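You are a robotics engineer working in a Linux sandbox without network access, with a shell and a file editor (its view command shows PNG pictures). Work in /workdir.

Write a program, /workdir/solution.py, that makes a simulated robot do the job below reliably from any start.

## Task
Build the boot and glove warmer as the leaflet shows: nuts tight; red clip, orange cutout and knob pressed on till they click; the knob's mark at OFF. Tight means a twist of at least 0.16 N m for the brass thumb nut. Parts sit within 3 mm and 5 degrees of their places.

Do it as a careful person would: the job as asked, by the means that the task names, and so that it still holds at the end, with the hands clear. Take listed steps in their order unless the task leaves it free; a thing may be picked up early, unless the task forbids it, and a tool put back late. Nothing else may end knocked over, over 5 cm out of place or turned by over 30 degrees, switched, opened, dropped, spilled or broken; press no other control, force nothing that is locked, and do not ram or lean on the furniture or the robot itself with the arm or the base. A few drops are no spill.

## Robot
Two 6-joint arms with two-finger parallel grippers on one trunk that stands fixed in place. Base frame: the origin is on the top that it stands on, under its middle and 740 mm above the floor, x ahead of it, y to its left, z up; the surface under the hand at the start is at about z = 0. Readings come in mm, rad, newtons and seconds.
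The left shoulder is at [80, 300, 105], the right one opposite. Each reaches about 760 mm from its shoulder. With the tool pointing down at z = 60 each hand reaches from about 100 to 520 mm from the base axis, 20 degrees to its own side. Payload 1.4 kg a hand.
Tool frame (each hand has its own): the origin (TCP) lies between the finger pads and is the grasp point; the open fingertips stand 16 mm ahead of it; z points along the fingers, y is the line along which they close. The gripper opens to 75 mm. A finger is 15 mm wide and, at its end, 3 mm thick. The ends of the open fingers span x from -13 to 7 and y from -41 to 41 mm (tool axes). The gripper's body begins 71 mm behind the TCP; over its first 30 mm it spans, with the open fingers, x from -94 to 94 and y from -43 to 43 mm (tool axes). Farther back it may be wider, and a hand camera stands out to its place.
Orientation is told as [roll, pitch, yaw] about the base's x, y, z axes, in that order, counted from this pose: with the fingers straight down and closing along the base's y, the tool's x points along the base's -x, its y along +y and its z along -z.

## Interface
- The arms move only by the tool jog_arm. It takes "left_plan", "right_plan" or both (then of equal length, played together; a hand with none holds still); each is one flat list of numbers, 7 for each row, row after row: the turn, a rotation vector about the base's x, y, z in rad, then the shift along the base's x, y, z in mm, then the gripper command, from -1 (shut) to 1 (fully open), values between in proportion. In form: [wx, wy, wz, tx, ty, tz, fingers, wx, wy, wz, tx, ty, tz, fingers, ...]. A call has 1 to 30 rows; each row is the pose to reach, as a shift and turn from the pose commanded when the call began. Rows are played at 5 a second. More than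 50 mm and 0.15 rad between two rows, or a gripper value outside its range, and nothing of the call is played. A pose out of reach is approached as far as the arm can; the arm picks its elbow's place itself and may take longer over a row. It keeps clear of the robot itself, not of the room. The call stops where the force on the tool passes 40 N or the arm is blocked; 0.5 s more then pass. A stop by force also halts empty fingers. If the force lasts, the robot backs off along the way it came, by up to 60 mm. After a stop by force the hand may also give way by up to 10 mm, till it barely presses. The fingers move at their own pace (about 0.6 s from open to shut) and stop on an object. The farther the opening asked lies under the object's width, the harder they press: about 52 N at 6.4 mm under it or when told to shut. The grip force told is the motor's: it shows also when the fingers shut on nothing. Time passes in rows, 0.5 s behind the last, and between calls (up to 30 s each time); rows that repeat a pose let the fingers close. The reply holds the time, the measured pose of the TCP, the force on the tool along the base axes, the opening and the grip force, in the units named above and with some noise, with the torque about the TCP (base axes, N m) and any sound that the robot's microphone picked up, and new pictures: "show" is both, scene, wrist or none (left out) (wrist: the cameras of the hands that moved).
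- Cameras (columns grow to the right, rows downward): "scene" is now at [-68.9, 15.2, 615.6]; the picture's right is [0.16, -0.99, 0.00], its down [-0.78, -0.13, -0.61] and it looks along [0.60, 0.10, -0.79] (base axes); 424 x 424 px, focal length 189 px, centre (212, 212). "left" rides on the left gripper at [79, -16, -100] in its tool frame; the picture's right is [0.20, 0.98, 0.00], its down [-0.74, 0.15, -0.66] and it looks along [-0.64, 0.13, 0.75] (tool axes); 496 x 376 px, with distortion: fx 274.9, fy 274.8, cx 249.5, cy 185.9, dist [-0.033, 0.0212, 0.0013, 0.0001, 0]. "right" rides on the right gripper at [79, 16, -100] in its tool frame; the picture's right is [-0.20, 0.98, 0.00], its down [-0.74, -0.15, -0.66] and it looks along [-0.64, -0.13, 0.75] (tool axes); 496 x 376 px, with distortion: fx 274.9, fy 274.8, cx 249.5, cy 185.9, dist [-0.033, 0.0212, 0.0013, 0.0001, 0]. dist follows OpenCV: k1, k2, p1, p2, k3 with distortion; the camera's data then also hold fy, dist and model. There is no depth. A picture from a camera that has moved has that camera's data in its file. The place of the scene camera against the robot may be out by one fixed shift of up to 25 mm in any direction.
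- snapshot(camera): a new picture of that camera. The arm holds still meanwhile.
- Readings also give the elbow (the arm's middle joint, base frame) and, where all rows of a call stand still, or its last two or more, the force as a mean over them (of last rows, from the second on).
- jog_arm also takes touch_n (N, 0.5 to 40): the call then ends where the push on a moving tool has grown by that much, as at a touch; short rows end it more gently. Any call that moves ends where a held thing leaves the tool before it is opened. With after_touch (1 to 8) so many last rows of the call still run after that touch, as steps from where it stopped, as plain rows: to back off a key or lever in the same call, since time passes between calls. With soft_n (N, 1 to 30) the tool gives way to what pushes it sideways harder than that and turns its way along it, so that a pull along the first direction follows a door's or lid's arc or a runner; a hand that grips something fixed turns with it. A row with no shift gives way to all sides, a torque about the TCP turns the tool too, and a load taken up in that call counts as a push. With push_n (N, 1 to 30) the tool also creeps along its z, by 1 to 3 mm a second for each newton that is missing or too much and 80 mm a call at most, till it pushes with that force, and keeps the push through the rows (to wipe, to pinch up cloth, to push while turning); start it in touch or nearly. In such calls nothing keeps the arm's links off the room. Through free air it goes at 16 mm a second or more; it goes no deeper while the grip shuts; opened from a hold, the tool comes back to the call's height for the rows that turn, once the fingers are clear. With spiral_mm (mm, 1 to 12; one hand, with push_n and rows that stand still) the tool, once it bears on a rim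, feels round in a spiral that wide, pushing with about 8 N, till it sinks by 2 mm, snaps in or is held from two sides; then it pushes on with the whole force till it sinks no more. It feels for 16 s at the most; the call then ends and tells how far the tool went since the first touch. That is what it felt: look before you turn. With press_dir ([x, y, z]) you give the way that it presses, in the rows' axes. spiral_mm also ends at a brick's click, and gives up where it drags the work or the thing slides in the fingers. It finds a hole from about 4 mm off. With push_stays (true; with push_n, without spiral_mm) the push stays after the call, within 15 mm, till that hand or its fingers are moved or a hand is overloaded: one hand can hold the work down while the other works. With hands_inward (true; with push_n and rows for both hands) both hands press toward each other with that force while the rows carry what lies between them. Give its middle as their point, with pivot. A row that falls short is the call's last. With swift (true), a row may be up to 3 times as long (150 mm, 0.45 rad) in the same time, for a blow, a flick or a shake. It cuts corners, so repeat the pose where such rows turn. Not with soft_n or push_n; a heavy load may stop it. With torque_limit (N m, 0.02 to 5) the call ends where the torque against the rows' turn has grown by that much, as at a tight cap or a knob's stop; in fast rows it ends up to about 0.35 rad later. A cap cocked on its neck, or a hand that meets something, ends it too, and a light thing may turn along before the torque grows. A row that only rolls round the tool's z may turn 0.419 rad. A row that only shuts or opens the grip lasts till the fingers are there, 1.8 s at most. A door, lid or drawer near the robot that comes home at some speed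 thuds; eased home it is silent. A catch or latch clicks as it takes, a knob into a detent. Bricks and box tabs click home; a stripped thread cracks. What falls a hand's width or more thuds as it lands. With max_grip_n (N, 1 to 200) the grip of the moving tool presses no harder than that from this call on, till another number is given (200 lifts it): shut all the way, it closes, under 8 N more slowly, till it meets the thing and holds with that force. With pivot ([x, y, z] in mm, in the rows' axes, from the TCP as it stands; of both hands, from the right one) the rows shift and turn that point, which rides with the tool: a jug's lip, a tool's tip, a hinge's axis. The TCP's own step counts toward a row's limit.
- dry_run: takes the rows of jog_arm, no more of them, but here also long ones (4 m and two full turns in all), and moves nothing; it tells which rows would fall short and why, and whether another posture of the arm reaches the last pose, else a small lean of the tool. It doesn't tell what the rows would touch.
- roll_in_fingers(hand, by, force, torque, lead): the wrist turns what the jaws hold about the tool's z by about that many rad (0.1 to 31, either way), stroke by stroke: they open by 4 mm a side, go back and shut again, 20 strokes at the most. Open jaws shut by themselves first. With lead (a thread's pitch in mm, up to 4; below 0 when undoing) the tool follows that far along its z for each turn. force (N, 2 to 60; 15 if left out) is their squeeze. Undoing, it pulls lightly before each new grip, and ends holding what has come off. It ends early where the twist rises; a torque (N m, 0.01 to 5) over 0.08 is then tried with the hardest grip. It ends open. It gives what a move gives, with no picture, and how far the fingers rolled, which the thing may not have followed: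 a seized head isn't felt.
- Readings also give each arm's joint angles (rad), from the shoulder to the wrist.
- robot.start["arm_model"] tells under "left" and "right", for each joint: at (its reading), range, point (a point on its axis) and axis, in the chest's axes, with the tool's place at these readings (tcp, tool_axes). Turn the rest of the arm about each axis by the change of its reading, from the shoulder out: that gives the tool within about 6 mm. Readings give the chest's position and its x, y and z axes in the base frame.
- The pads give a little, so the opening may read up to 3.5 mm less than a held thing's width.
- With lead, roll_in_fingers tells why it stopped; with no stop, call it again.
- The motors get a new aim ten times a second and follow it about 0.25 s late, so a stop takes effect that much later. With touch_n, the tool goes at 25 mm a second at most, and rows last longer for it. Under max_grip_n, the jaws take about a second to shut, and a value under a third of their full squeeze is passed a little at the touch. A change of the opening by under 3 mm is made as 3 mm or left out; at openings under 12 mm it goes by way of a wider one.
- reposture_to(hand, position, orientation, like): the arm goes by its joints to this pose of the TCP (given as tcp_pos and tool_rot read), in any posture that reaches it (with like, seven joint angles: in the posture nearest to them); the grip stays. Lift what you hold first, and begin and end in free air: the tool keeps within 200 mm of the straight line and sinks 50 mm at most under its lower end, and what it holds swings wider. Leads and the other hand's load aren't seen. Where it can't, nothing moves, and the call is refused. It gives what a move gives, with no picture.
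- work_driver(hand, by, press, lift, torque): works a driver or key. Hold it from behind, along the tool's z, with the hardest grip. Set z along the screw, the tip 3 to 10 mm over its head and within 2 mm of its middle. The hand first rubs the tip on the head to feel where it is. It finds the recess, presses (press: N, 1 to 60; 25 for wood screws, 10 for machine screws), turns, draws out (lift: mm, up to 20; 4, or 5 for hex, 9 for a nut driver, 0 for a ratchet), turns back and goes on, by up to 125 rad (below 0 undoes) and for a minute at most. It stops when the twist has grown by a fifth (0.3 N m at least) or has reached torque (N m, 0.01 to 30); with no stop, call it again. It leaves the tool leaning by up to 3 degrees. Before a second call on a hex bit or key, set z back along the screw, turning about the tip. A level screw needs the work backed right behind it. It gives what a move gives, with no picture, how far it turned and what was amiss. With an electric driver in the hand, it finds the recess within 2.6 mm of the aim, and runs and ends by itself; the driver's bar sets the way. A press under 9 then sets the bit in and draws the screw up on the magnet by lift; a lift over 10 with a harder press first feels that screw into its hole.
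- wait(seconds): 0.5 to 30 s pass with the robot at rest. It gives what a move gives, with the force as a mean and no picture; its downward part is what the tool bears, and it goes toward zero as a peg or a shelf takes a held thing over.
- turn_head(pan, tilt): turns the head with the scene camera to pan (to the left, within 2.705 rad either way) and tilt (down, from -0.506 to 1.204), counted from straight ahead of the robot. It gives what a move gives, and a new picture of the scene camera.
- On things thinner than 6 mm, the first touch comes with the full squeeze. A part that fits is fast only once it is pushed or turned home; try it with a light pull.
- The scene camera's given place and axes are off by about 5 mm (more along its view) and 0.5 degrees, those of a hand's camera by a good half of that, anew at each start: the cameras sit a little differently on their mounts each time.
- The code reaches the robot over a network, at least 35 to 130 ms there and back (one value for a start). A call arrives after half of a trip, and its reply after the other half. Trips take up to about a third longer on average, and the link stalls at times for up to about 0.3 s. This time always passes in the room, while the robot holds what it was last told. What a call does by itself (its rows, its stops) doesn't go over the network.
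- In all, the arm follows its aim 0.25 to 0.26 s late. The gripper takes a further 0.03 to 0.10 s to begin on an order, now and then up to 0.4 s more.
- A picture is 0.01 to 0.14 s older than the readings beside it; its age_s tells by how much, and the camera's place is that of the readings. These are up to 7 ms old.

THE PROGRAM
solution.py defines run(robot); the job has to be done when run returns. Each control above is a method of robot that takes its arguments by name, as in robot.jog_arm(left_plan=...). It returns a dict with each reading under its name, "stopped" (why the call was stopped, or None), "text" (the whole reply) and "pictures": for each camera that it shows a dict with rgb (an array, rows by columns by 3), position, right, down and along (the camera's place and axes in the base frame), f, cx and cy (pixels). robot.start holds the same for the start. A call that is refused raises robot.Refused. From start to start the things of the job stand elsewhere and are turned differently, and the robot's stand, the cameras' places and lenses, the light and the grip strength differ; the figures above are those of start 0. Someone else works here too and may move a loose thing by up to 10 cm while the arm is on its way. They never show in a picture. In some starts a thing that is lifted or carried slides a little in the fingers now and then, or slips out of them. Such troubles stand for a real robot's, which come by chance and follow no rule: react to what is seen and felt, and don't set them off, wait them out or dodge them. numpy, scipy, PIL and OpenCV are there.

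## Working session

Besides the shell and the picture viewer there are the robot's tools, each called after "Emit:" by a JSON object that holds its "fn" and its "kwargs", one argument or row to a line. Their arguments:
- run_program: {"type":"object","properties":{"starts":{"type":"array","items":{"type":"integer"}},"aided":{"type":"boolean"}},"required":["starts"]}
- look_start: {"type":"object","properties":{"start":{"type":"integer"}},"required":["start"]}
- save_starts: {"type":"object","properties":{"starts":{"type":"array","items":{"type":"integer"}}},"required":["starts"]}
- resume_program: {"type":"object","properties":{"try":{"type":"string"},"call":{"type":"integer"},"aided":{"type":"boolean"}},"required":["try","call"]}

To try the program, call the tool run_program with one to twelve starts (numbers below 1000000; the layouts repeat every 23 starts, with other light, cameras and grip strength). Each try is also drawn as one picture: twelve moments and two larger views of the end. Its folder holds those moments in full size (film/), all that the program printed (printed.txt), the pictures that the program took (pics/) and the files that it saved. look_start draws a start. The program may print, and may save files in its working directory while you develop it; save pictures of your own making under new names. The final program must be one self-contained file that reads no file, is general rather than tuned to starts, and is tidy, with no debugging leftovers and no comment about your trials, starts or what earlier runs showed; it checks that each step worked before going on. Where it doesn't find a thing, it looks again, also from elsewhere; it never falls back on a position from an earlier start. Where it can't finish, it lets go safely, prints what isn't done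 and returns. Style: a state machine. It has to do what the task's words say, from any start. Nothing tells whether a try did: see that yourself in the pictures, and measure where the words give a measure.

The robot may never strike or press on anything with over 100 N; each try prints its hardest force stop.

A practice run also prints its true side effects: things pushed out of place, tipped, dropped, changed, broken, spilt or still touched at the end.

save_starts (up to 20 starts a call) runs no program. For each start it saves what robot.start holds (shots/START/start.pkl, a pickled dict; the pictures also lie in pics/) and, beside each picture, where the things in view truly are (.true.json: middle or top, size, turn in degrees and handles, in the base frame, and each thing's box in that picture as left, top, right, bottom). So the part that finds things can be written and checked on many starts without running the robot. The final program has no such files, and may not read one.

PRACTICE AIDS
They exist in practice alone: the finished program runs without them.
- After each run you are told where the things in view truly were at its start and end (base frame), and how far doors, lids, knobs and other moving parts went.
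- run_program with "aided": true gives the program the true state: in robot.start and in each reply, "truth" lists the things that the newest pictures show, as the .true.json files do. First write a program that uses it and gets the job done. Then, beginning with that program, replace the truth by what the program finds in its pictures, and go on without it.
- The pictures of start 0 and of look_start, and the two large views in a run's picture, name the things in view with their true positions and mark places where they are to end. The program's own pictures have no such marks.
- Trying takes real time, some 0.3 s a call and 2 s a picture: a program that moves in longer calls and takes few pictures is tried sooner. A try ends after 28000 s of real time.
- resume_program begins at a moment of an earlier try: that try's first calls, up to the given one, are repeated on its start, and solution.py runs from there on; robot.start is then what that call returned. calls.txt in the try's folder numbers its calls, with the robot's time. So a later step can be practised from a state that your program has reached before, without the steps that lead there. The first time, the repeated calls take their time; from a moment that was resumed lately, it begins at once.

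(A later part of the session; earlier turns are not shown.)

```bash
cd /workdir && cat src/c_models.py
```

```text
# ---------------------------------------------------------------- the fixtures, in the frame of the case's middle

BOARD_TOP = 6.0
FLOOR, RIM, CONSOLE_TOP, GUIDE_TOP, STUD_TOP = 12.0, 66.0, 36.0, 28.0, 88.0
SPINDLE, SOCKET, SHAFT = (0, 62), (54, 5), (-110, 0)
STUDS = ((0, 108), (0, -108))
HEATER_SLOT, DUST_SLOT, CHARCOAL_SLOT = (5, 12.6), (-36, 6.6), (-72, 8.6)
TABLE, WITHIN_REACH = np.array([[-410, -605], [380, 605]]), np.array([[-380, -605], [300, 605]])


def case_solid():
    pieces = [Box((-130, -80), (-65, 65), (BOARD_TOP, CONSOLE_TOP), "white", fillet=1.0),
              Box((-127, -82), (-60, 60), (CONSOLE_TOP - 0.01, CONSOLE_TOP), "black", solid=False),
              Box((-76, 76), (-126, 126), (BOARD_TOP, FLOOR), "silver", drawn=False),
              Tube(14, (FLOOR, 22), xy=SPINDLE), Tube(3, (22, 56), xy=SPINDLE),
              Tube(11.5, (FLOOR, 22), bore=8.5, xy=SOCKET), Tube(3, (CONSOLE_TOP, 46), xy=SHAFT)]
    for s in (-1, 1):
        pieces += [Box((76 * s, 80 * s), (-120, 120), (BOARD_TOP, RIM), "white", fillet=1.0),
                   Box((-70, 70), (126 * s, 130 * s), (BOARD_TOP, RIM), "white", fillet=1.0)]
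        pieces += [Tube(10, (BOARD_TOP, RIM), "white", xy=(70 * s, 120 * t), drawn=False) for t in (-1, 1)]
        for y, half in (HEATER_SLOT, DUST_SLOT, CHARCOAL_SLOT):
            pieces.append(Box((28.6 * s, 31.6 * s), (y - half - 3, y + half + 3), (FLOOR, GUIDE_TOP), "white"))
            pieces += [Box((12.4 * s, 28.6 * s), (y + half * t, y + (half + 3) * t), (FLOOR, GUIDE_TOP), "white")
                       for t in (-1, 1)]
    for stud in STUDS:
        pieces += [Tube(7, (FLOOR, RIM), xy=stud), Tube(4, (RIM, STUD_TOP), xy=stud)]
    return Solid(*pieces, spacing=3.0)


CASE = case_solid()
BULK = Solid(Box((-80, 80), (-130, 130), (0, RIM)))
BOARD = Solid(Box((-155, 155), (-425, 425), (0, BOARD_TOP), "board"), spacing=8.0)
PEGS = Solid(*[Tube(radius, (BOARD_TOP, 22), "black", xy=(120, y), fillet=1.0)
               for y, radius in ((180, 9.3), (250, 9.3), (320, 12.3), (390, 12.3))])

# The leaflet leans back on its stand; its frame lies under the middle of its lower edge.
LEANING = pose((0, 0, 6), about(Y, rad(30)))
SHEET = Solid(Box((0, 3), (-210, 210), (0, 297), "white"), spacing=10.0)
LEAFLET = Solid(Hull([(x, y, z) for y in (-213, 213) for x, z in ((-5, 0), (-3, 8), (147, 267), (190, 0))]))
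LEAFLET_PLACE = pose((174, 0, 0))

# The head's post and the arms' feet, in the base frame, and the berth that the robot wants round the feet.
TRUNK = Solid(Tube(48, (0, 30)), Box((-110, 25), (-30, 30), (0, 700)),
              *[piece for side in (-1, 1) for piece in (Box((22, 96), (198 * side, 402 * side), (0, 22)),
                                                        Tube(58, (0, 140), xy=(60, 300 * side)))])
BERTH = Solid(*[Tube(98, (0, 135), xy=(60, 300 * side)) for side in (-1, 1)])


# ---------------------------------------------------------------- the hand

# A finger in sections: tool z, front and back along tool x, thickness.
FINGER = np.array([[16.5, 6.5, -6, 2.8], [-12, 6.5, -25, 6.6], [-48, 7, -58, 23], [-64, 8.5, -94, 24]])
WIDEST = 75.0


def hand_solid(opening):
    pieces = [Hull(list(itertools.product((8.5, -94), (-62, 62), (-63, -100))))]
    for side, k in itertools.product((-1, 1), range(len(FINGER) - 1)):
        pieces.append(Hull([(x, side * (opening / 2 + y), z) for z, front, back, thick in FINGER[k:k + 2]
                            for x in (front, back) for y in (0, thick)]))
    return Solid(*pieces)


@cache
def hand_balls(hand, opening):
    """Rows of centre and radius that fill the hand, in the tool's frame."""
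    balls = []
    for z in (15, 11, 7, 2, -3, -9, -15, -22, -30, -39, -49, -58):
        front, back, thick = (np.interp(-z, -FINGER[:, 0], column) for column in FINGER.T[1:])
        count = int((front - back - thick) / max(4.5, 0.7 * thick)) + 2
        balls += [(x, side * (opening + thick) / 2, z, thick / 2) for side in (-1, 1)
                  for x in np.linspace(back + thick / 2, front - thick / 2, count)]
    half = max(46, opening / 2 + 24)
    balls += [(x, y, -82, 19) for x in (-76, -54, -32, -10) for y in np.linspace(18 - half, half - 18, 4)]
    balls += [(x, y, z, 4) for x in (-91, 6) for y in np.linspace(3 - half, half - 3, 5) for z in (-67, -97)]
    lens, side = np.array([79, -16 * SIDE[hand], -100]), SIDE[hand]
    sides = np.array([[0.2 * side, 0.98, 0], [-0.74, 0.15 * side, -0.66], [-0.64, 0.13 * side, 0.75]])
    balls += [(*(lens + np.array(corner) @ sides), 9)
              for corner in itertools.product((-15, 0, 15), (-15, 0, 15), (-5, -19))]
    balls += [(-44, 0, -122, 44), (-44, 0, -166, 50), (10, -6 * side, -118, 26), (48, -12 * side, -120, 26)]
    return np.array(balls)


def arm_balls(hand, q, opening, load=None):
    """Centres (..., n, 3) and radii of the balls that fill an arm, its hand and a load (balls in the tool's frame)."""
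    tool, joints, _ = linkage(hand, q)
    riding = hand_balls(hand, round(opening))
    riding = riding if load is None else np.vstack([riding, load])
    shares = np.array([[0.4, 0.6, 0, 0], [0, 1, 0, 0], [0, 0.75, 0.25, 0], [0, 0.5, 0.5, 0], [0, 0.25, 0.75, 0],
                       [0, 0, 1, 0]])
    centres = np.concatenate([shares @ joints[..., 1:5, :], carry(tool, riding[:, :3])], -2)
    return centres, np.r_[[50, 70, 60, 55, 50, 48], riding[:, 3]]


# ---------------------------------------------------------------- the parts, each upright on its own origin

UPRIGHT, UPSIDE_DOWN, ON_ITS_SIDE, ON_ITS_END = np.eye(3), about(X, np.pi), about(X, np.pi / 2), about(Y, np.pi / 2)
ALL_ROUND = about(Z, rad(np.arange(0, 360, 15)))
HALF_TURNS = np.array([np.eye(3), about(Z, np.pi), about(X, np.pi), about(Y, np.pi)])


class Kind:
    """A kind of part: its solid, the turns that leave it alike, the ways it can lie and be held.

    A hold is a direction of closing (a turn about the part's z), a width, heights on the part's axis and depths
    in the fingers. The grasps come as an array of tool poses: one row for each way of holding, with its alike copies.
    """

    def __init__(self, name, solid, alike, rests, holds, pitches=np.arange(-135, 136, 7.5)):
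        self.name, self.solid, self.rests, self.holds, self.pitches = name, solid, rests, holds, pitches
        self.colour = solid.pieces[0].colour
        self.middle = (solid.lo + solid.hi) / 2
        self.size = solid.hi - solid.lo
        self.round = isinstance(solid.pieces[0], Tube)
        self.alike = pose(self.middle - alike @ self.middle, alike)

    @cached_property
    def grasps(self):
        """Tool poses in the part's frame, widths and costs."""
        rows = []
        for yaw, width, heights, depths in self.holds:
            for height, depth, pitch in itertools.product(heights, depths, rad(self.pitches)):
                rot = about(Z, yaw) @ about(Y, pitch) @ DOWN
                tool = pose(height * Z - rot @ (-1.5, 0, depth), rot)
                balls = hand_balls("left", round(width + 8))
                if (self.solid.distance(carry(tool, balls[:, :3])) - balls[:, 3]).min() > 2:
                    rows.append((self.alike @ tool, width, 0.03 * depth + 0.1 * heights.index(height)))
        return tuple(np.array(column) for column in zip(*rows))

    def likest(self, T, wanted):
        """Of the poses that look like T, the nearest to the wanted one."""
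        if len(self.alike) >= len(ALL_ROUND):
            copies = T @ self.alike[::len(ALL_ROUND)]
            copies = np.array([pose(at(T), aligning(axes(wanted) @ Z, axes(T) @ Z) @ axes(wanted)) for T in copies])
        else:
            copies = T @ self.alike
        return copies[norm(gap(wanted, copies)[:, :3]).argmin()]

    def middle_of(self, T):
        return carry(T, [self.middle])[..., 0, :]


def block(name, colour, thickness, height, face):
    solid = Solid(Box((-28, 28), (-thickness / 2, thickness / 2), (0, height), colour, fillet=1.0),
                  Box((-24.5, 24.5), (-thickness / 2 - 0.02, thickness / 2 + 0.02), (3.5, height - 3.5), face,
                      drawn=False, solid=False))
    holds = [(0, thickness, [height - 12, height - 6], [6]),
             (np.pi / 2, 56, [height - 12, height / 2], [6, 11, 14, 16])]
    return Kind(name, solid, HALF_TURNS, (UPRIGHT, ON_ITS_SIDE, ON_ITS_END), holds)


def pipe(name, radius, length):
    solid = Solid(Tube(radius + 0.1, (0, length), "white", bore=radius - 3, fillet=0.8), spacing=3.0)
    holds = [(0, 2 * radius, [length - 14, length - 35, length / 2], [2, 10])]
    return Kind(name, solid, np.concatenate([ALL_ROUND, ALL_ROUND @ UPSIDE_DOWN]), (UPRIGHT, ON_ITS_SIDE), holds)


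def nozzle(name, colour, radius, dome):
    solid = Solid(Tube(radius, (0, 52), colour, fillet=0.5, dome=dome), Tube(radius - 3.5, (-0.02, 0), solid=False))
    return Kind(name, solid, ALL_ROUND, (UPRIGHT, ON_ITS_SIDE), [(0, 2 * radius, [27, 18], [2, 9])])


EVERY_WAY = (UPRIGHT, ON_ITS_SIDE, UPSIDE_DOWN)
CUTOUT = Kind("orange cutout", Solid(Tube(8, (0, 30), "orange", fillet=1.5, dome=1.8),
                                     Tube(8.02, (1, 9), "silver", solid=False), spacing=1.5),
              ALL_ROUND, EVERY_WAY, [(0, 16, [22, 26, 15], [8, 11, 13])])
FAN = Kind("fan wheel", Solid(Tube(28, (26.5, 28), "white", bore=20), Tube(28, (0, 1.5), "white"),
                              Tube(8.7, (1.5, 28), "white", bore=3.7), Tube(27, (1.5, 26.5), bore=21, drawn=False)),
           ALL_ROUND, EVERY_WAY, [(0, 56, [16, 21], [6, 11])])
HEATER = block("heater", "copper", 24, 40, "silver")
CLIP = Kind("red clip", Solid(Tube(7.85, (0, 12), "red", fillet=1.1, dome=1.5),
                              Tube(3, (-0.02, 0), "black", solid=False), spacing=1.5),
            ALL_ROUND, EVERY_WAY, [(0, 16, [7, 9], [11, 13])])
DUST_FILTER = block("dust filter", "green", 12, 46, "white")
CHARCOAL_FILTER = block("charcoal filter", "black", 16, 46, "black")
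DECK_TOP = RIM + 6
LONG_SOCKETS, SHORT_SOCKETS = ((42, 52), (42, -52)), ((-42, 52), (-42, -52))
DECK = Kind("deck", Solid(Box((-80, 80), (-130, 130), (0, 6), "black"),
                          Box((-7, 7), (-22, 22), (6, 32), "black", fillet=2.5, drawn=False),
                          *[Tube(20, (6, 26), "blue", bore=16.5, xy=xy, fillet=0.5) for xy in LONG_SOCKETS],
                          *[Tube(17, (6, 26), "yellow", bore=13.5, xy=xy, fillet=0.5) for xy in SHORT_SOCKETS],
                          *[Tube(4.7, (5.99, 6), xy=xy, solid=False) for xy in STUDS], spacing=3.5),
            HALF_TURNS[:1], (UPRIGHT,), [(yaw, 14, [21], [6]) for yaw in (np.pi / 2, -np.pi / 2)],
            np.arange(-45, 46, 7.5))
KNOB_TOP = 19.5
KNOB = Kind("knob", Solid(Tube(13.7, (0, KNOB_TOP), "white", fillet=1.2, dome=1.6),
                          Tube(3, (-0.02, 0), "black", solid=False),
                          Box((1.5, 12), (-1.3, 1.3), (KNOB_TOP, KNOB_TOP + 0.02), "red", drawn=False, solid=False),
                          spacing=2.0),
            HALF_TURNS[:1], EVERY_WAY, [(yaw, 28, [11], [10]) for yaw in rad(np.arange(0, 360, 15))],
            np.arange(-135, 136, 15))
NUT = Kind("thumb nut", Solid(Tube(14.55, (5, 16.2), "brass", bore=4.2, fillet=0.4, dome=0.9),
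                              Tube(10, (0, 5), "brass", bore=4.2), spacing=2.0),
           ALL_ROUND, EVERY_WAY, [(0, 30, [10], [10, 13])])
SHORT_PIPE, LONG_PIPE = pipe("short pipe", 13, 90), pipe("long pipe", 16, 150)
YELLOW_NOZZLE, BLUE_NOZZLE = nozzle("yellow nozzle", "yellow", 17, 15.2), nozzle("blue nozzle", "blue", 20, 16.2)


@dataclass(eq=False)
class Step:
    """A part to fit."""
    kind: Kind
    seat: np.ndarray     # its pose in the case's frame
    depth: float         # how far it goes in
    caught: float        # lower than this over its seat, it has surely found its way in
    push: float          # the hardest push that it may need
    onto: Kind = None    # the kind of part that takes it, where that isn't the case

    @property
    def clicks(self):
        return self.kind in (CUTOUT, CLIP, KNOB)

    @property
    def snug(self):
        """Whether it rubs all the way in, so that drawing it out would lift the case."""
        return self.kind in (SHORT_PIPE, LONG_PIPE)

    @property
    def home(self):
        """How high over its seat a push may leave it."""
        return self.caught if self.kind is NUT else 2.5


STEPS = [Step(CUTOUT, pose((*SOCKET, FLOOR)), 10, 5.5, 36),
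         Step(FAN, pose((*SPINDLE, 22)), 34, 14, 8),
         Step(HEATER, pose((0, HEATER_SLOT[0], FLOOR)), 16, 8, 8),
         Step(CLIP, pose((*SPINDLE, 50)), 6, 3, 36),
         Step(DUST_FILTER, pose((0, DUST_SLOT[0], FLOOR)), 16, 8, 8),
         Step(CHARCOAL_FILTER, pose((0, CHARCOAL_SLOT[0], FLOOR)), 16, 8, 8),
         Step(DECK, pose((0, 0, RIM)), 22, 9, 5),
         Step(KNOB, pose((*SHAFT, CONSOLE_TOP)), 10, 5, 36),
         *[Step(NUT, pose((*xy, DECK_TOP)), 18, 10.5, 3) for xy in STUDS],
         *[Step(SHORT_PIPE, pose((*xy, DECK_TOP)), 20, 16, 32, DECK) for xy in SHORT_SOCKETS],
         *[Step(LONG_PIPE, pose((*xy, DECK_TOP)), 20, 16, 32, DECK) for xy in LONG_SOCKETS],
         *[Step(YELLOW_NOZZLE, pose((*xy, DECK_TOP + 74)), 16, 9, 16, SHORT_PIPE) for xy in SHORT_SOCKETS],
         *[Step(BLUE_NOZZLE, pose((*xy, DECK_TOP + 134)), 16, 9, 16, LONG_PIPE) for xy in LONG_SOCKETS]]
KIT = Counter(step.kind for step in STEPS)
```

```bash
cd /workdir && cat src/d_view.py
```

```text
# ---------------------------------------------------------------- pictures and edge fitting

def camera_of(picture):
    """The pose of a picture's camera as the robot reads it."""
    u, _, vt = np.linalg.svd(np.array([picture["right"], picture["down"], picture["along"]], float).T)
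    return pose(picture["position"], u @ vt)


def direction_of(normals):
    """Which of eight directions each edge has in a picture."""
    return np.round(heading(normals) * 8 / np.pi).astype(int) % 8


class View:
    """A picture with the pose of its camera; for a hand's camera also the hand and its joint angles."""

    def __init__(self, picture, camera, hand=None, q=None, drift=None, tool=None, opening=0.0):
        self.rgb, self.camera, self.hand, self.q, self.drift = picture["rgb"], camera, hand, q, drift
        self.focal = np.array([picture["f"], picture.get("fy", picture["f"])], float)
        self.centre = np.array([picture["cx"], picture["cy"]], float)
        self.lens = np.array(picture.get("dist", np.zeros(5)), float)
        self.size = np.array(self.rgb.shape[1::-1])
        self.opening, self.fingers = opening, None if tool is None else hand_solid(opening)
        self.tool_in_camera = None if tool is None else inv(camera) @ tool
        self.sighting = None

    @property
    def eye(self):
        return at(self.camera)

    @property
    def tool(self):
        return self.camera @ self.tool_in_camera

    def project(self, points):
        """Pixels of points; those behind the camera or far to its side land outside the picture."""
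        local = (points - self.eye) @ axes(self.camera)
        flat = local[..., :2] / np.maximum(local[..., 2:], np.maximum(norm(local[..., :2])[..., None] / 3, 1e-3))
        x, y, r2 = flat[..., 0], flat[..., 1], (flat ** 2).sum(-1)
        k1, k2, p1, p2, k3 = self.lens
        skew = np.stack([2 * p1 * x * y + p2 * (r2 + 2 * x * x), p1 * (r2 + 2 * y * y) + 2 * p2 * x * y], -1)
        return (flat * (1 + r2 * (k1 + r2 * (k2 + r2 * k3)))[..., None] + skew) * self.focal + self.centre

    def rays(self, pixels):
        pixels = np.asarray(pixels, float)
        flat = cv2.undistortPoints(((pixels - self.centre) / self.focal).reshape(-1, 1, 2), np.eye(3), self.lens)
        return unit(np.c_[flat[:, 0], np.ones(len(flat))] @ axes(self.camera).T).reshape(pixels.shape[:-1] + (3,))

    def on_plane(self, pixels, height):
        rays = self.rays(pixels)
        return self.eye + rays * (height - self.eye[2]) / np.minimum(rays[..., 2:], -1e-3)

    def framed(self, pixels, border=3):
        return ((pixels > border) & (pixels < self.size - 1 - border)).all(-1)

    def shows(self, points, others=()):
        """Which points are in the picture and hidden neither by the hand nor by the other (solid, pose) pairs."""
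        seen = self.framed(self.project(points))
        for solid, T, slack in [(s, T, 0.1) for s, T in others] + (
                [(self.fingers, self.tool, -1.0)] if self.fingers else []):
            if seen.any():
                back = inv(T)
                seen[seen] = ~solid.hides(carry(back, points[seen]), carry(back, [self.eye])[0], slack)
        return seen

    @property
    def grid(self):
        """The middles of the picture's blocks of 2 x 2 pixels."""
        return 2.0 * np.dstack(np.indices(self.size[::-1] // 2)[::-1]) + 0.5

    @cached_property
    def open_to_view(self):
        """For each block, whether it is well clear of the hand."""
        back, rays = inv(self.tool), self.rays(self.grid[::2, ::2])
        hidden = self.fingers.hides(carry(back, self.eye + 400 * rays.reshape(-1, 3)), carry(back, [self.eye])[0], -3.0)
        return ~hidden.reshape(rays.shape[:2]).repeat(2, 0).repeat(2, 1)

    @property
    @lru_cache(6)
    def slopes(self):
        smooth = cv2.GaussianBlur(self.rgb.astype(np.float32), (0, 0), 0.6)
        return cv2.Scharr(smooth, -1, 1, 0, scale=1 / 32), cv2.Scharr(smooth, -1, 0, 1, scale=1 / 32)

    @cached_property
    def grain(self):
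        """The slope that mere noise has in this picture."""
        return max(0.8, float(np.median(np.sqrt((self.slopes[0][::4, ::4] ** 2).mean(-1)))))

    @property
    @lru_cache(1)
    def edge_maps(self):
        """Blurred edge strength for each of eight directions."""
        maps = []
        for angle in np.arange(8) * np.pi / 8:
            across = np.sqrt(((self.slopes[0] * np.cos(angle) + self.slopes[1] * np.sin(angle)) ** 2).mean(-1))
            along = np.sqrt(((self.slopes[1] * np.cos(angle) - self.slopes[0] * np.sin(angle)) ** 2).mean(-1))
            strength = np.clip((across - along - self.grain) / (4 * self.grain), 0, 1).astype(np.float32)
            maps.append(cv2.GaussianBlur(strength, (0, 0), 2.0) - cv2.GaussianBlur(strength, (0, 0), 9.0))
        return np.array(maps)

    def edge_samples(self, solid, T, others=()):
        """Points, pixels and picture normals of a solid's visible edges, with their rates and blurs across them."""
        points, tangents, blurs = solid.edges(carry(inv(T), [self.eye])[0])
        points, tangents = carry(T, points), tangents @ axes(T).T
        seen = self.shows(points, others)
        points, tangents, blurs = points[seen], tangents[seen], blurs[seen]
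        pixels = self.project(points)
        rates = (self.project(points[:, None] + 0.01 * np.eye(3)) - pixels[:, None]) * 100
        along = unit(np.einsum("nk,nkj->nj", tangents, rates))
        normals = np.c_[-along[:, 1], along[:, 0]]
        rates = np.einsum("nkj,nj->nk", rates, normals)
        return points, pixels, normals, rates, blurs * norm(rates)[:, None]

    def outline(self, things, T, others=()):
        """The edge samples of (solid, pose) pairs that share the frame T."""
        placed = [(solid, T @ local) for solid, local in things]
        found = [self.edge_samples(*thing, [*others, *placed[:k], *placed[k + 1:]]) for k, thing in enumerate(placed)]
        return [np.vstack(column) for column in zip(*found)]

    def edge_scores(self, pixels, normals):
        """How well sets of edge samples lie on the picture's edges."""
        spots = np.clip(pixels + 0.5, 0, self.size - 1).astype(int)
        return (self.edge_maps[direction_of(normals), spots[..., 1], spots[..., 0]] * self.framed(pixels, 0)).mean(-1)

    def edge_peaks(self, pixels, normals, reach):
        """Offsets and weights of the three strongest edges across each sample."""
        steps = np.arange(-reach - 0.5, reach + 0.6, 0.5)
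        grid = (pixels[:, None] + normals[:, None] * steps[:, None]).astype(np.float32)
        slope = sum(cv2.remap(s, grid[..., 0], grid[..., 1], cv2.INTER_CUBIC) * normals[:, k, None, None]
                    for k, s in enumerate(self.slopes))
        slope = np.sqrt((slope ** 2).mean(-1))
        before, here, after = slope[:, :-2], slope[:, 1:-1], slope[:, 2:]
        peaks = np.where((here > before) & (here >= after), here, 0)
        offsets = steps[1:-1] + 0.25 * (before - after) / np.minimum(before - 2 * here + after, -1e-6)
        best = np.argsort(-peaks, 1)[:, :3]
        peaks, offsets = np.take_along_axis(peaks, best, 1), np.take_along_axis(offsets, best, 1)
        weights = np.clip((peaks / self.grain - 1.5) / 4, 0, 1) * np.sqrt(peaks / np.maximum(peaks[:, :1], 1e-6))
        return np.where(peaks > 0, offsets, 0), weights


@dataclass
class Fit:
    T: np.ndarray
    info: np.ndarray      # what the pictures tell about a nudge of T
    support: float = 0.0  # share of the edge samples that lie on an edge of the picture
    even: float = 0.0     # the same, but long edges don't outvote short ones that run another way
    count: int = 0


def fit_edges(views, things, T, info, others=(), reaches=(4, 2, 1.5), start=None):
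    """Fits the frame that some (solid, pose) pairs share to the edges in the views.

    T is the expected pose and info the inverse covariance of its nudge. The search begins at start, or at T.
    """
    current = T if start is None else start
    for reach in reaches:
        found = []
        for view in views:
            points, pixels, normals, rates, blurs = view.outline(things, current, others)
            if len(points):
                found.append((np.c_[np.cross(points - at(current), rates), rates], blurs, direction_of(normals),
                              *view.edge_peaks(pixels, normals, reach)))
        if not found:
            return Fit(current, np.zeros((6, 6)))
        rows, blurs, directions, offsets, weights = (np.concatenate(column) for column in zip(*found))
        step, so_far = np.zeros(6), gap(T, current)
        for spread in np.geomspace(reach / 2, max(0.45, reach / 6), 6):
            misses = offsets - (rows @ step)[:, None]
            likely = weights * np.exp(-0.5 * misses ** 2 / (spread ** 2 + blurs ** 2))
            share = likely / (likely.sum(1, keepdims=True) + 0.25) / (1 + (blurs / max(spread, 0.7)) ** 2)
            seen = rows.T @ (rows * share.sum(1, keepdims=True))
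            step = np.linalg.solve(seen + info, rows.T @ (share * offsets).sum(1) - info @ so_far)
        current = nudged(current, step)
    misses = offsets - (rows @ step)[:, None]
    hits = (weights * np.exp(-0.5 * misses ** 2 / (0.5 + blurs ** 2))).max(1)
    even = np.average(hits, weights=1 / (np.bincount(directions)[directions] + 8))
    return Fit(current, seen, float(hits.mean()), float(even), len(rows))


def certainty(turns, shifts, rot=np.eye(3)):
    """Inverse covariance of a nudge from its standard deviations (degrees, mm) along the axes rot."""
    both = np.kron(np.eye(2), rot)
    return both @ np.diag(np.r_[rad(np.broadcast_to(turns, 3)), np.broadcast_to(shifts, 3)] ** -2.0) @ both.T


def lever(arm):
    """Turns a nudge about one point into the same nudge about a point that lies arm further."""
    out = np.eye(6)
    out[3:, :3] = np.cross(np.eye(3), arm).T
    return out


def best_starts(view, things, T, poses, others=(), count=3):
    """Of some poses near T, a few unlike ones in which the things' edges fall best on the picture's."""
    points, _, normals, *_ = view.outline(things, T, others)
    if len(points) < 10:
        return []
    pick = np.linspace(0, len(points) - 1, min(len(points), 150)).astype(int)
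    points, normals = carry(inv(T), points[pick]), normals[pick]
    scores = np.concatenate([view.edge_scores(view.project(carry(some, points)), normals)
                             for some in np.array_split(poses, len(poses) // 1000 + 1)])
    poses = poses[np.argsort(-scores)[:100]]
    pixels, starts = view.project(carry(poses, points)), []
    while len(poses) and len(starts) < count:
        starts.append(poses[0])
        unlike = norm(pixels - pixels[0]).mean(1) > 3.5
        poses, pixels = poses[unlike], pixels[unlike]
    return starts


def scan_camera(view, things, span):
    """Camera poses, turned by up to span pixels, from which the fixtures' edges fall best on the picture's."""
    _, pixels, normals, *_ = view.outline(things, HERE)
    if len(pixels) < 60:
        return []
    pick = np.linspace(0, len(pixels) - 1, min(len(pixels), 350)).astype(int)
    pans = np.stack(np.meshgrid(*[np.arange(-span, span + 1, 3.0)] * 2), -1).reshape(-1, 2) / view.focal
    flat, ranked = (pixels[pick] - view.centre) / view.focal, []
    for roll, zoom in itertools.product(rad([-4, -2, 0, 2, 4]), (0.94, 1, 1.06)):
        rots = turn(np.c_[pans[:, 1], -pans[:, 0], np.full(len(pans), roll)])
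        local = np.c_[flat.mean(0) + (flat - flat.mean(0)) * zoom, np.ones(len(flat))] @ rots
        scores = view.edge_scores(local[..., :2] / local[..., 2:] * view.focal + view.centre, normals[pick])
        ranked.append((scores.max(), pose(view.eye / zoom, axes(view.camera) @ rots[scores.argmax()])))
    return [camera for _, camera in sorted(ranked, key=lambda entry: -entry[0])[:5]]


# ---------------------------------------------------------------- self-calibration

class Calibration:
    """Where the tools and cameras truly are in the board's frame, learnt from the pictures of the case and board.

    For each arm: the joints' zero errors, their give under the arm's weight, their play, the camera's mount and
    the arm's footing. The last three unknowns are the board's heading and place in the base frame.
    """
    ARM_MEAN = np.r_[np.zeros(6), [0, 8e-4, 0.001, 0.005, 0.008, 0], [0.0025, 2e-4, 0, 6e-4, 8e-4, 8e-4], np.zeros(6),
                     [0, -0.015, 0, 0, 0, 0]]
    ARM_SPREAD = np.r_[[0.01, 0.01, 0.012, 0.04, 0.03, 0.03], [1e-6, 3e-4, 3e-4, 0.002, 0.002, 1e-6],
                       [7e-4, 3e-4, 3e-4, 5e-4, 5e-4, 5e-4], [0.005] * 3, [2.0] * 3, [0.01, 0.01, 1e-6, 7, 7, 3]]
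    UNMODELLED = np.diag(np.r_[rad([0.08] * 3), [0.35] * 3] ** 2)

    def __init__(self, mounts, board):
        self.mounts, self.sightings = mounts, []
        self.prior = np.r_[self.ARM_MEAN, self.ARM_MEAN, heading(axes(board) @ X), at(board)[:2]]
        self.spread = np.r_[self.ARM_SPREAD, self.ARM_SPREAD, 0.03, 20, 20]
        self.values, self.covariance = self.prior.copy(), np.diag(self.spread ** 2)

    def _own(self, hand, values):
        start = 30 * HANDS.index(hand)
        return np.split((self.values if values is None else values)[..., start:start + 30], 5, -1)

    def base(self, values=None):
        """The robot's base frame."""
        values = self.values if values is None else values
        return inv(pose(values[..., -2:] @ np.eye(2, 3), about(Z, values[..., -3])))

    def footing(self, hand, values=None):
        """The frame in which an arm's kinematics hold."""
        return self.base(values) @ nudged(pose(base_of(hand)), self._own(hand, values)[4]) @ pose(-base_of(hand))

    def bend(self, hand, q, drift=0.0, values=None):
        """What to add to read joint angles to get the true ones; drift is the way that each last moved."""
        zero, give, play = self._own(hand, values)[:3]
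        return zero + give * weight_torque(hand, q) - play * drift

    def mount(self, hand, values=None):
        error = self._own(hand, values)[3]
        return self.mounts[hand] @ pose(error[..., 3:], turn(error[..., :3]))

    def tool(self, hand, q, drift=0.0, values=None):
        return self.footing(hand, values) @ forward(hand, q + self.bend(hand, q, drift, values))

    def camera(self, hand, q, drift=0.0, values=None):
        return self.tool(hand, q, drift, values) @ self.mount(hand, values)

    def _rates(self, hand, q, drift):
        """The cameras' poses, and how their nudges follow the unknowns."""
        steps = 1e-3 * self.spread
        seen = self.camera(hand, q, drift, (self.values + np.r_[np.zeros((1, len(steps))), np.diag(steps)])[:, None])
        return seen[0], np.moveaxis(gap(seen[:1], seen[1:]), 0, -1) / steps

    def doubt(self, view):
        """Covariance of the nudge of the view's camera."""
        rates = self._rates(view.hand, view.q[None], view.drift[None])[1][0]
        return rates @ self.covariance @ rates.T + self.UNMODELLED

    def slack(self, view):
        """By how many pixels things may lie off where the view expects them."""
        doubt = self.doubt(view)
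        return view.focal[0] * np.sqrt(np.trace(doubt[:3, :3]) + np.trace(doubt[3:, 3:]) / 300 ** 2)

    def sight(self, view, things, others=()):
        """Finds the view's camera from (solid, pose) pairs in the board's frame. Gives a Fit of the camera."""
        expected, slack, to_board = view.camera, self.slack(view), lever(-view.eye)
        info = np.linalg.inv(4 * to_board @ self.doubt(view) @ to_board.T)
        starts = scan_camera(view, things, min(66, 3 * np.ceil(slack))) if slack > 4 else [expected]
        fits = []
        for start in starts:
            moved = expected @ inv(start)
            fits.append(fit_edges([view], things, HERE, info, [(s, moved @ T) for s, T in others],
                                  (7, 4, 2.5, 1.5) if slack > 4 else (4, 2, 1.5), moved))
        if not fits:
            return Fit(expected, np.zeros((6, 6)))
        best = max(fits, key=lambda fit: fit.support)
        return Fit(inv(best.T) @ expected, to_board.T @ best.info @ to_board, best.support, best.even, best.count)

    def learn(self, view, fit):
        """Adds a sighting and solves for the unknowns again."""
        info = np.linalg.inv(np.linalg.inv(fit.info / 4 + 1e-6 * np.eye(6)) + self.UNMODELLED)
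        self.sightings.append((view.hand, view.q, view.drift, fit.T, info))
        for _ in range(2 if len(self.sightings) < 20 else 1):
            normal, pull = np.diag(self.spread ** -2), (self.prior - self.values) / self.spread ** 2
            for hand in HANDS:
                own = [sighting[1:] for sighting in self.sightings if sighting[0] == hand]
                if own:
                    q, drift, seen, info = (np.array(column) for column in zip(*own))
                    expected, rates = self._rates(hand, q, drift)
                    miss = gap(expected, seen)
                    trust = info / (1 + np.einsum("ni,nij,nj->n", miss, info, miss) / 40)[:, None, None] ** 0.5
                    weighted = np.einsum("nik,nij->nkj", rates, trust)
                    normal = normal + np.einsum("nkj,njl->kl", weighted, rates)
                    pull = pull + np.einsum("nkj,nj->k", weighted, miss)
            self.covariance = np.linalg.inv(normal)
            self.values = self.values + self.covariance @ pull
```

```bash
cd /workdir && cat src/e_detect.py
```

```text
# ---------------------------------------------------------------- finding the board and the leaflet

def find_board(view):
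    """The pose of the dark board on the pale table, in the base frame, from the head's picture; or None."""
    cell, corner, shape = 5.0, np.array([-200.0, -1000.0]), (220, 400)
    ground = np.dstack([*(np.indices(shape) * cell + corner[:, None, None]), np.full(shape, BOARD_TOP)])
    pixels = view.project(ground).astype(np.float32)
    red, green, blue = np.moveaxis(np.log(cv2.remap(view.rgb, pixels, None, cv2.INTER_LINEAR) + 4.0), -1, 0)
    near = (np.abs(ground[..., 0] - 250) < 250) & (np.abs(ground[..., 1]) < 400)
    table = near & (green > np.percentile(green[near], 45)) & (red - blue > np.percentile((red - blue)[near], 45))
    shade, redness, warmth = (m - np.median(m[table]) for m in (green, red - green, green - blue))
    wood = (np.abs(shade) < 0.3) & (np.abs(redness) < 0.07) & (np.abs(warmth) < 0.1)
    board = (shade < -0.35) & (shade > -1.4) & (redness > 0.1) & (warmth < 0.05)
    evidence = (board.astype(np.float32) - wood) * view.framed(pixels)
    offsets = np.dstack(np.indices((201, 201)) - 100) * cell
    best = (0.2, None)
    for yaw in rad(np.arange(-60, 61, 2)):
        beyond = (np.abs(offsets @ about(Z, yaw)[:2, :2]) - BOARD.hi[:2]).max(-1)
        template = np.where(np.abs(beyond) < 50, -np.sign(beyond), 0).astype(np.float32)
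        scores = cv2.filter2D(evidence, -1, template / np.abs(template).sum(), borderType=cv2.BORDER_CONSTANT)
        if scores.max() > best[0]:
            spot = corner + cell * np.array(np.unravel_index(scores.argmax(), shape))
            best = scores.max(), pose(np.r_[spot, 0], about(Z, yaw))
    return best[1]


def find_leaflet(views):
    def fitted(start):
        return fit_edges(views, [(SHEET, HERE)], start, certainty([0.1, 0.1, 3], [15, 15, 0.2]), [(BULK, HERE)],
                         (8, 4, 2))

    outline = carry(LEAFLET_PLACE @ LEANING, SHEET.rims[:, :3])
    views = sorted(views, key=lambda view: -view.shows(outline).sum())[:6]
    best = max((fitted(shifted(LEAFLET_PLACE @ LEANING, (x, y, 0))) for x in (-4, 10) for y in range(-70, 71, 14)),
               key=lambda fit: fit.support)
    return fitted(best.T).T @ inv(LEANING) if best.support > 0.4 else LEAFLET_PLACE


# ---------------------------------------------------------------- finding the parts

UNKNOWN = COLOURS.index("any")


def on_table(points):
    return ((points[..., :2] > TABLE[0]) & (points[..., :2] < TABLE[1])).all(-1)


class Scene:
    """A view's pixels sorted by colour, and the depth and colour of what is known to stand in it."""

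    def __init__(self, view, things):
        self.view, self.rays = view, view.rays(view.grid).astype(np.float32)
        self.depth = view.eye[2] / np.maximum(-self.rays[..., 2], 1e-3)
        self.backdrop = np.where(on_table(view.eye + self.rays * self.depth[..., None]), 0, UNKNOWN).astype(np.uint8)
        self.depth[~view.open_to_view] = 0
        for solid, T in things:
            self.add(solid, T)
        self.labels = self.sort_pixels()

    def add(self, solid, T):
        eye = carry(inv(T), [self.view.eye])[0]
        for piece in solid.bulk:
            corners = self.view.project(carry(T, list(itertools.product(*zip(piece.lo, piece.hi))))) / 2
            (left, top), (right, bottom) = np.maximum([corners.min(0) - 2, corners.max(0) + 3], 0).astype(int)
            window = np.s_[top:bottom, left:right]
            depth = piece.entry(eye, self.rays[window] @ axes(T) + 1e-9, -0.5)
            nearer = depth < self.depth[window]
            self.depth[window][nearer] = depth[nearer]
            self.backdrop[window][nearer] = COLOURS.index(piece.colour)

    def sort_pixels(self):
        tones = np.log(cv2.GaussianBlur(self.view.rgb.astype(np.float32), (0, 0), 0.6) + 8) @ TONES
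        ground = (self.backdrop < 2) & (self.depth > 0)
        casts = tones[::2, ::2][ground] - np.array([PAINTS["wood"][0], PAINTS["board"][0]])[self.backdrop[ground], :3]
        casts = casts[(np.abs(casts - WOOD_TONE) < [0.6, 0.12, 0.12]).all(1)]
        tones = np.moveaxis(tones - (np.median(casts, 0) if len(casts) > 150 else WOOD_TONE), -1, 0).astype(np.float32)
        misfits = [np.min([sum(np.log(spread) + 3 * np.log1p(((tone - mean) / spread) ** 2 / 5)
                               for tone, mean, spread in zip(tones, blob[:3], blob[3:])) for blob in blobs], 0)
                   for blobs in PAINTS.values()]
        return np.argmin(misfits, 0).astype(np.uint8)

    def sample(self, points):
        """For each point: the colour of its pixel, whether it is in plain view, and the colour of what lies behind."""
        pixels = self.view.project(points)
        column, row = np.moveaxis(np.clip(pixels + 0.5, 0, self.view.size - 1).astype(int), -1, 0)
        seen = self.view.framed(pixels, 0) & (norm(points - self.view.eye) < self.depth[row // 2, column // 2] + 4)
        return self.labels[row, column], seen, self.backdrop[row // 2, column // 2]


def evidence(scenes, kind, T):
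    """For each pose of a part: by how many pixels the scenes speak for it, and how many could."""
    points, normals, colours, areas = kind.solid.dots
    points, normals = carry(T, points), normals @ np.swapaxes(axes(T), -1, -2)
    total, possible = np.zeros((2, len(T)))
    for scene in scenes:
        sight = scene.view.eye - points
        pixels = np.einsum("hnk,hnk->hn", sight, normals) * areas * scene.view.focal[0] ** 2 / norm(sight) ** 3
        poses, dots = np.nonzero(pixels > 0)
        labels, seen, behind = scene.sample(points[poses, dots])
        worth = AGREEMENT[colours[dots], labels, behind]
        pixels = pixels[poses, dots] * (seen & np.isfinite(worth))
        total += np.bincount(poses, pixels * np.nan_to_num(worth), len(T))
        possible += np.bincount(poses, pixels, len(T))
    return total, possible


class Ground:
    """The heights of the tops on which a loose part may lie: those of the table and of some upright things."""

    def __init__(self, things):
        self.heights = np.zeros(TABLE[1] - TABLE[0], np.int16)
        for solid, T in things:
            for piece in solid.bulk:
                corners = carry(T, list(itertools.product(*zip(piece.lo, piece.hi))))
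                (x0, y0), (x1, y1) = self.cells(np.array([corners.min(0), corners.max(0) + 1]))
                window, top = self.heights[x0:x1, y0:y1], corners[:, 2].mean() + (piece.hi - piece.lo)[2] / 2
                flat = np.moveaxis(np.mgrid[x0:x1, y0:y1], 0, -1) + TABLE[0] + 0.5
                covered = piece.distance(carry(inv(T), np.dstack([flat, np.full(window.shape, top - 0.5)]))) <= 0
                window[covered] = np.maximum(window[covered], round(top))

    def cells(self, points):
        return np.clip(points[..., :2] - TABLE[0], 0, np.array(self.heights.shape) - 1).astype(int)

    def under(self, points):
        return self.heights[tuple(np.moveaxis(self.cells(points), -1, 0))].astype(float)

    def laid(self, kind, rot, middle):
        """Poses in which a part, turned by rot, touches the ground with its middle over a point."""
        T = pose(middle * [1, 1, 0] - rot @ kind.middle, rot)
        points = carry(T, kind.solid.balls[:, :3])
        return shifted(T, (self.under(points) - points[..., 2]).max(-1)[..., None] * Z)


def refine(views, kind, T, others, turns=(5, 5, 8), shifts=(3, 3, 1.5)):
    """Fits a part to the edges in the views, from a pose that is known to about so many degrees and mm."""
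    to_middle = lever(kind.middle_of(T) - at(T))
    info = to_middle.T @ certainty(turns, shifts) @ to_middle
    return fit_edges(views, [(kind.solid, HERE)], T, info, others, (3, 2, 1.5))


def tint_on_knob(view, T, radii, offsets):
    """How red a view shows a grid on the knob's top, which runs along and across the knob's x."""
    grid = np.array(list(itertools.product(radii, offsets, [KNOB_TOP])))
    pixels = view.project(carry(T, grid)).reshape(-1, len(offsets), 2).astype(np.float32)
    rgb = cv2.remap(view.rgb.astype(np.float32), pixels, None, cv2.INTER_CUBIC)
    return (1 - (rgb[..., 1] + 8) / (rgb[..., 0] + 8)).reshape(T.shape[:-2] + (len(radii), len(offsets)))


def mark_angle(views, T):
    """By what angle about its axis the views show the knob's red mark turned from this pose, or None."""
    angles = rad(np.arange(-180, 180, 3))
    turned = T @ pose(rot=about(Z, angles))
    ends, tints = carry(turned, [(11, 0, KNOB_TOP)])[:, 0], {}
    for view in views:
        seen = view.shows(ends)
        if seen.mean() > 0.6 and unit(view.eye - ends[0]) @ axes(T)[:, 2] > 0.2:
            tint = tint_on_knob(view, turned, (5, 7, 9, 11), (-0.7, 0.7)).mean((1, 2))
            tints[view] = (tint - np.median(tint)) * seen
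    if not tints or sum(tints.values()).max() < 0.09:
        return None
    best = sum(tints.values()).argmax()
    angle, view = angles[best], max(tints, key=lambda view: tints[view][best])
    radii, offsets = np.arange(2.5, 10.6, 0.5), np.arange(-4, 4.1, 0.25)
    for _ in range(2 if norm(view.eye - at(T)) < 220 else 0):
        tint = tint_on_knob(view, T @ pose(rot=about(Z, angle)), radii, offsets)
        pale, red = np.percentile(tint, [25, 95])
        weights = np.maximum(tint - 0.7 * pale - 0.3 * red, 1e-6)
        angle += np.clip(np.polyfit(radii, weights @ offsets / weights.sum(1), 1)[0], -0.2, 0.2)
    return angle


def with_mark(views, kind, T):
    """A part's pose; the knob's is turned about its axis to where the views show its mark."""
    return T @ pose(rot=about(Z, kind is KNOB and mark_angle(views, T) or 0.0))


@dataclass(eq=False)
class Guess:
    score: float
    kind: Kind
    T: np.ndarray
    rest: np.ndarray
    scenes: list
    judged: bool = False
    doubtful: bool = False
    retried: bool = False


class Finder:
    """Finds loose parts in views, by their colours and edges, among the things that are known to stand there."""

    def __init__(self, views, things, ground, rng):
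        self.things, self.ground, self.rng = list(things), ground, rng
        self.scenes = [Scene(view, things) for view in views]

    def best_scenes(self, point):
        """The scenes that show a place best."""
        around = point + 18 * np.array([X, -X, Y, -Y, Z])
        worth = np.array([scene.sample(around)[1].mean() / norm(scene.view.eye - point) for scene in self.scenes])
        return [self.scenes[k] for k in np.argsort(-worth)[:5] if worth[k] > 0]

    def likely_spots(self, kinds, area):
        """For each kind, the spots within an area (two corners) over which its colour gathers."""
        cell = 5.0
        flat = np.dstack(np.meshgrid(*[np.arange(low, high, cell) for low, high in np.transpose(area)], indexing="ij"))
        points = np.stack([np.dstack([flat, self.ground.under(flat) + height]) for height in (4, 13, 30)])
        votes = {kind.colour: np.zeros(points.shape[:3], np.float32) for kind in kinds}
        views = np.zeros(points.shape[:3])
        for scene in self.scenes:
            labels, seen, behind = scene.sample(points)
            views += seen
            for colour, tally in votes.items():
                tally += seen * np.nan_to_num(AGREEMENT[COLOURS.index(colour), labels, behind])
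        spots = {}
        for kind in kinds:
            share = np.maximum(votes[kind.colour] / (views + 1), 0)[:1 if kind is DECK else 3].mean(0)
            share = cv2.GaussianBlur(share, (0, 0), np.median(kind.size) / cell / 4)
            peaks = np.argwhere((share == cv2.dilate(share, np.ones((7, 7)))) & (share > 0.04))
            peaks = peaks[np.argsort(-share[tuple(peaks.T)])][:14 if kind.colour in ("white", "black") else 6]
            spots[kind] = points[1][tuple(peaks.T)]
        return spots

    def guess(self, scenes, kind, rest, spot):
        """The pose near a spot in which a part that rests this way agrees best with the colours."""
        rng = self.rng
        turning = not (kind.round and abs(rest[2, 2]) > 0.9 and len(kind.alike) > 1)
        count = 160 if turning else 50
        spread = np.ptp(kind.solid.corners @ rest.T, axis=0)[:2].max() / 4 + 3
        rot = about(Z, rng.uniform(0, 2 * np.pi, count)) @ rest
        middle = spot + rng.normal(0, spread, (count, 3))
        for shift, yaw, tilt in ((0.5, 16, 0), (0.3, 9, 0), (0.15, 5, 5), (0.1, 3, 5), (0.05, 2, 3), (0, 0, 0)):
            T = self.ground.laid(kind, rot, middle)
            scores = evidence(scenes, kind, T)[0]
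            best = np.argsort(-scores)[:5]
            if scores[best[0]] < 0 and yaw < 10:
                break
            kept = np.r_[best, best[rng.integers(0, 5, count // 4) // 2], best[rng.integers(0, 5, count // 8)]]
            fresh = (np.arange(len(kept)) >= 5)[:, None]
            flips = about(Z, np.pi * (rng.random(len(kept)) < 0.25) * fresh[:, 0])
            rot = turn(rng.normal(0, rad([tilt, tilt, yaw]), (len(kept), 3)) * fresh) @ flips @ rot[kept]
            middle = middle[kept] + rng.normal(0, shift * spread + 0.5, (len(kept), 3)) * fresh
        return Guess(scores[best[0]], kind, T[best[0]], rest, scenes)

    def rested(self, views, kind, T):
        """Fits a part that lies on the ground: flat on a face, unless it fits clearly better tilted."""
        free = refine(views, kind, T, self.things, (6, 6, 8), (3, 3, 2))
        lowered = self.ground.laid(kind, axes(free.T), kind.middle_of(free.T))
        free = refine(views, kind, lowered, self.things, (2, 2, 4), (2, 2, 0.3))
        up = axes(free.T)[2]
        faces = np.array([Z, -Z, unit(up * [1, 1, 0])] if kind.round else [X, -X, Y, -Y, Z, -Z])
        face = axes(free.T) @ faces[np.argmax(faces @ up)]
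        lowered = self.ground.laid(kind, aligning(face, Z) @ axes(free.T), kind.middle_of(free.T))
        flat = refine(views, kind, lowered, self.things, (0.02, 0.02, 4), (2, 2, 0.02))
        uneven = np.ptp(self.ground.under(carry(free.T, kind.solid.corners))) > 0
        return flat if flat.support > free.support - (0.04 if uneven else 0.15) else free

    def judge(self, guess, fit=None):
        """Fits a guess to the edges and scores it anew; one that isn't plausible gets no score."""
        views, kind = [scene.view for scene in guess.scenes], guess.kind
        fit = fit or self.rested(views, kind, guess.T)
        (total,), (possible,) = evidence(guess.scenes, kind, fit.T[None])
        plausible = total > max((0.3 if fit.support < 0.65 else 0.05) * possible, 30) and fit.support > 0.35
        guess.score, guess.judged = total * (0.3 + fit.support) / 1.3 * plausible, True
        guess.T = with_mark(views, kind, fit.T)
        guess.doubtful = fit.support < 0.62
        guess.fit = fit, total, possible  #DEV
        return guess

    def near(self, kind, T):
        """The pose of a part that is expected to have about this one, or None."""
        views = [scene.view for scene in self.scenes]
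        poses = nudged(T @ pose(kind.middle), planar_moves(9, 1, [-8, -4, 0, 4, 8])) @ pose(-kind.middle)
        starts = [T, *best_starts(views[0], [(kind.solid, HERE)], T, poses, self.things, 2)]
        expected = [self.judge(Guess(0, kind, T, None, self.scenes),
                               refine(views, kind, start, self.things, (1, 1, 3), (2, 2, 0.5))) for start in starts]
        others = [self.judge(self.guess(self.scenes, kind, rest, kind.middle_of(T))) for rest in kind.rests]
        best = max(expected + others, key=lambda guess: guess.score * (1.3 if guess in expected else 1))
        dbg('  near', [f"{g.score:.0f}/{g.fit[0].support:.2f}/{g.fit[1] / (g.fit[2] + 1):.2f}" for g in expected + others], deg(gap(T, kind.likest(best.T, T))))  #DEV
        return kind.likest(best.T, T) if best.score > 0 else None

    def parts(self, wanted, area):
        """Looks within an area for the wanted numbers of each kind, the plainest first. Gives (kind, pose) pairs."""
        guesses, found, wanted = [], [], Counter(wanted)
        for kind, spots in self.likely_spots(list(wanted), area).items():
            for spot in spots:
                scenes = self.best_scenes(spot)
                guesses += [self.guess(scenes, kind, rest, spot) for rest in kind.rests if scenes]
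        while guesses:
            guess = max(guesses, key=lambda guess: guess.score * (0.93 if guess.rest is UPSIDE_DOWN else 1))
            if wanted[guess.kind] <= 0 or guess.score <= 0 or guess.judged and self.overlaps(guess):
                guesses.remove(guess)
            elif not guess.judged:
                self.judge(guess)
            elif guess.doubtful and not guess.retried:
                middle = guess.kind.middle_of(guess.T)
                fresh = [self.guess(guess.scenes, kind, rest, middle) for kind in +wanted
                         if kind.colour == guess.kind.colour for rest in 2 * kind.rests]
                guesses += fresh
                for tried in (guess, *fresh):
                    tried.retried = True
            else:
                found.append((guess.kind, guess.T))
                wanted[guess.kind] -= 1
                self.things.append((guess.kind.solid, guess.T))
                for scene in self.scenes:
                    scene.add(*self.things[-1])
                guesses = [self.beside(rival, guess) for rival in guesses if rival is not guess and wanted[rival.kind]]
        return found

    def overlaps(self, guess):
        """Whether a guess lies partly inside something that is known."""
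        dots = carry(guess.T, guess.kind.solid.dots[0])
        return any((solid.distance(carry(inv(T), dots)) < -2).mean() > 0.15 for solid, T in self.things)

    def beside(self, rival, found):
        """What is left of a guess once another part has been found."""
        middle = rival.kind.middle_of(rival.T)
        if norm(middle - found.kind.middle_of(found.T)) < 120 + found.kind.size.max() / 2:
            score = evidence(rival.scenes, rival.kind, rival.T[None])[0][0]
            if 0 < score < 0.7 * rival.score:
                moved = self.guess(rival.scenes, rival.kind, rival.rest, middle)
                rival.T, score = moved.T, moved.score
            inside = found.kind.solid.distance(carry(inv(found.T) @ rival.T, rival.kind.solid.dots[0])) < 0
            rival.score, rival.judged = score * (inside.mean() < 0.1), False
        return rival
```

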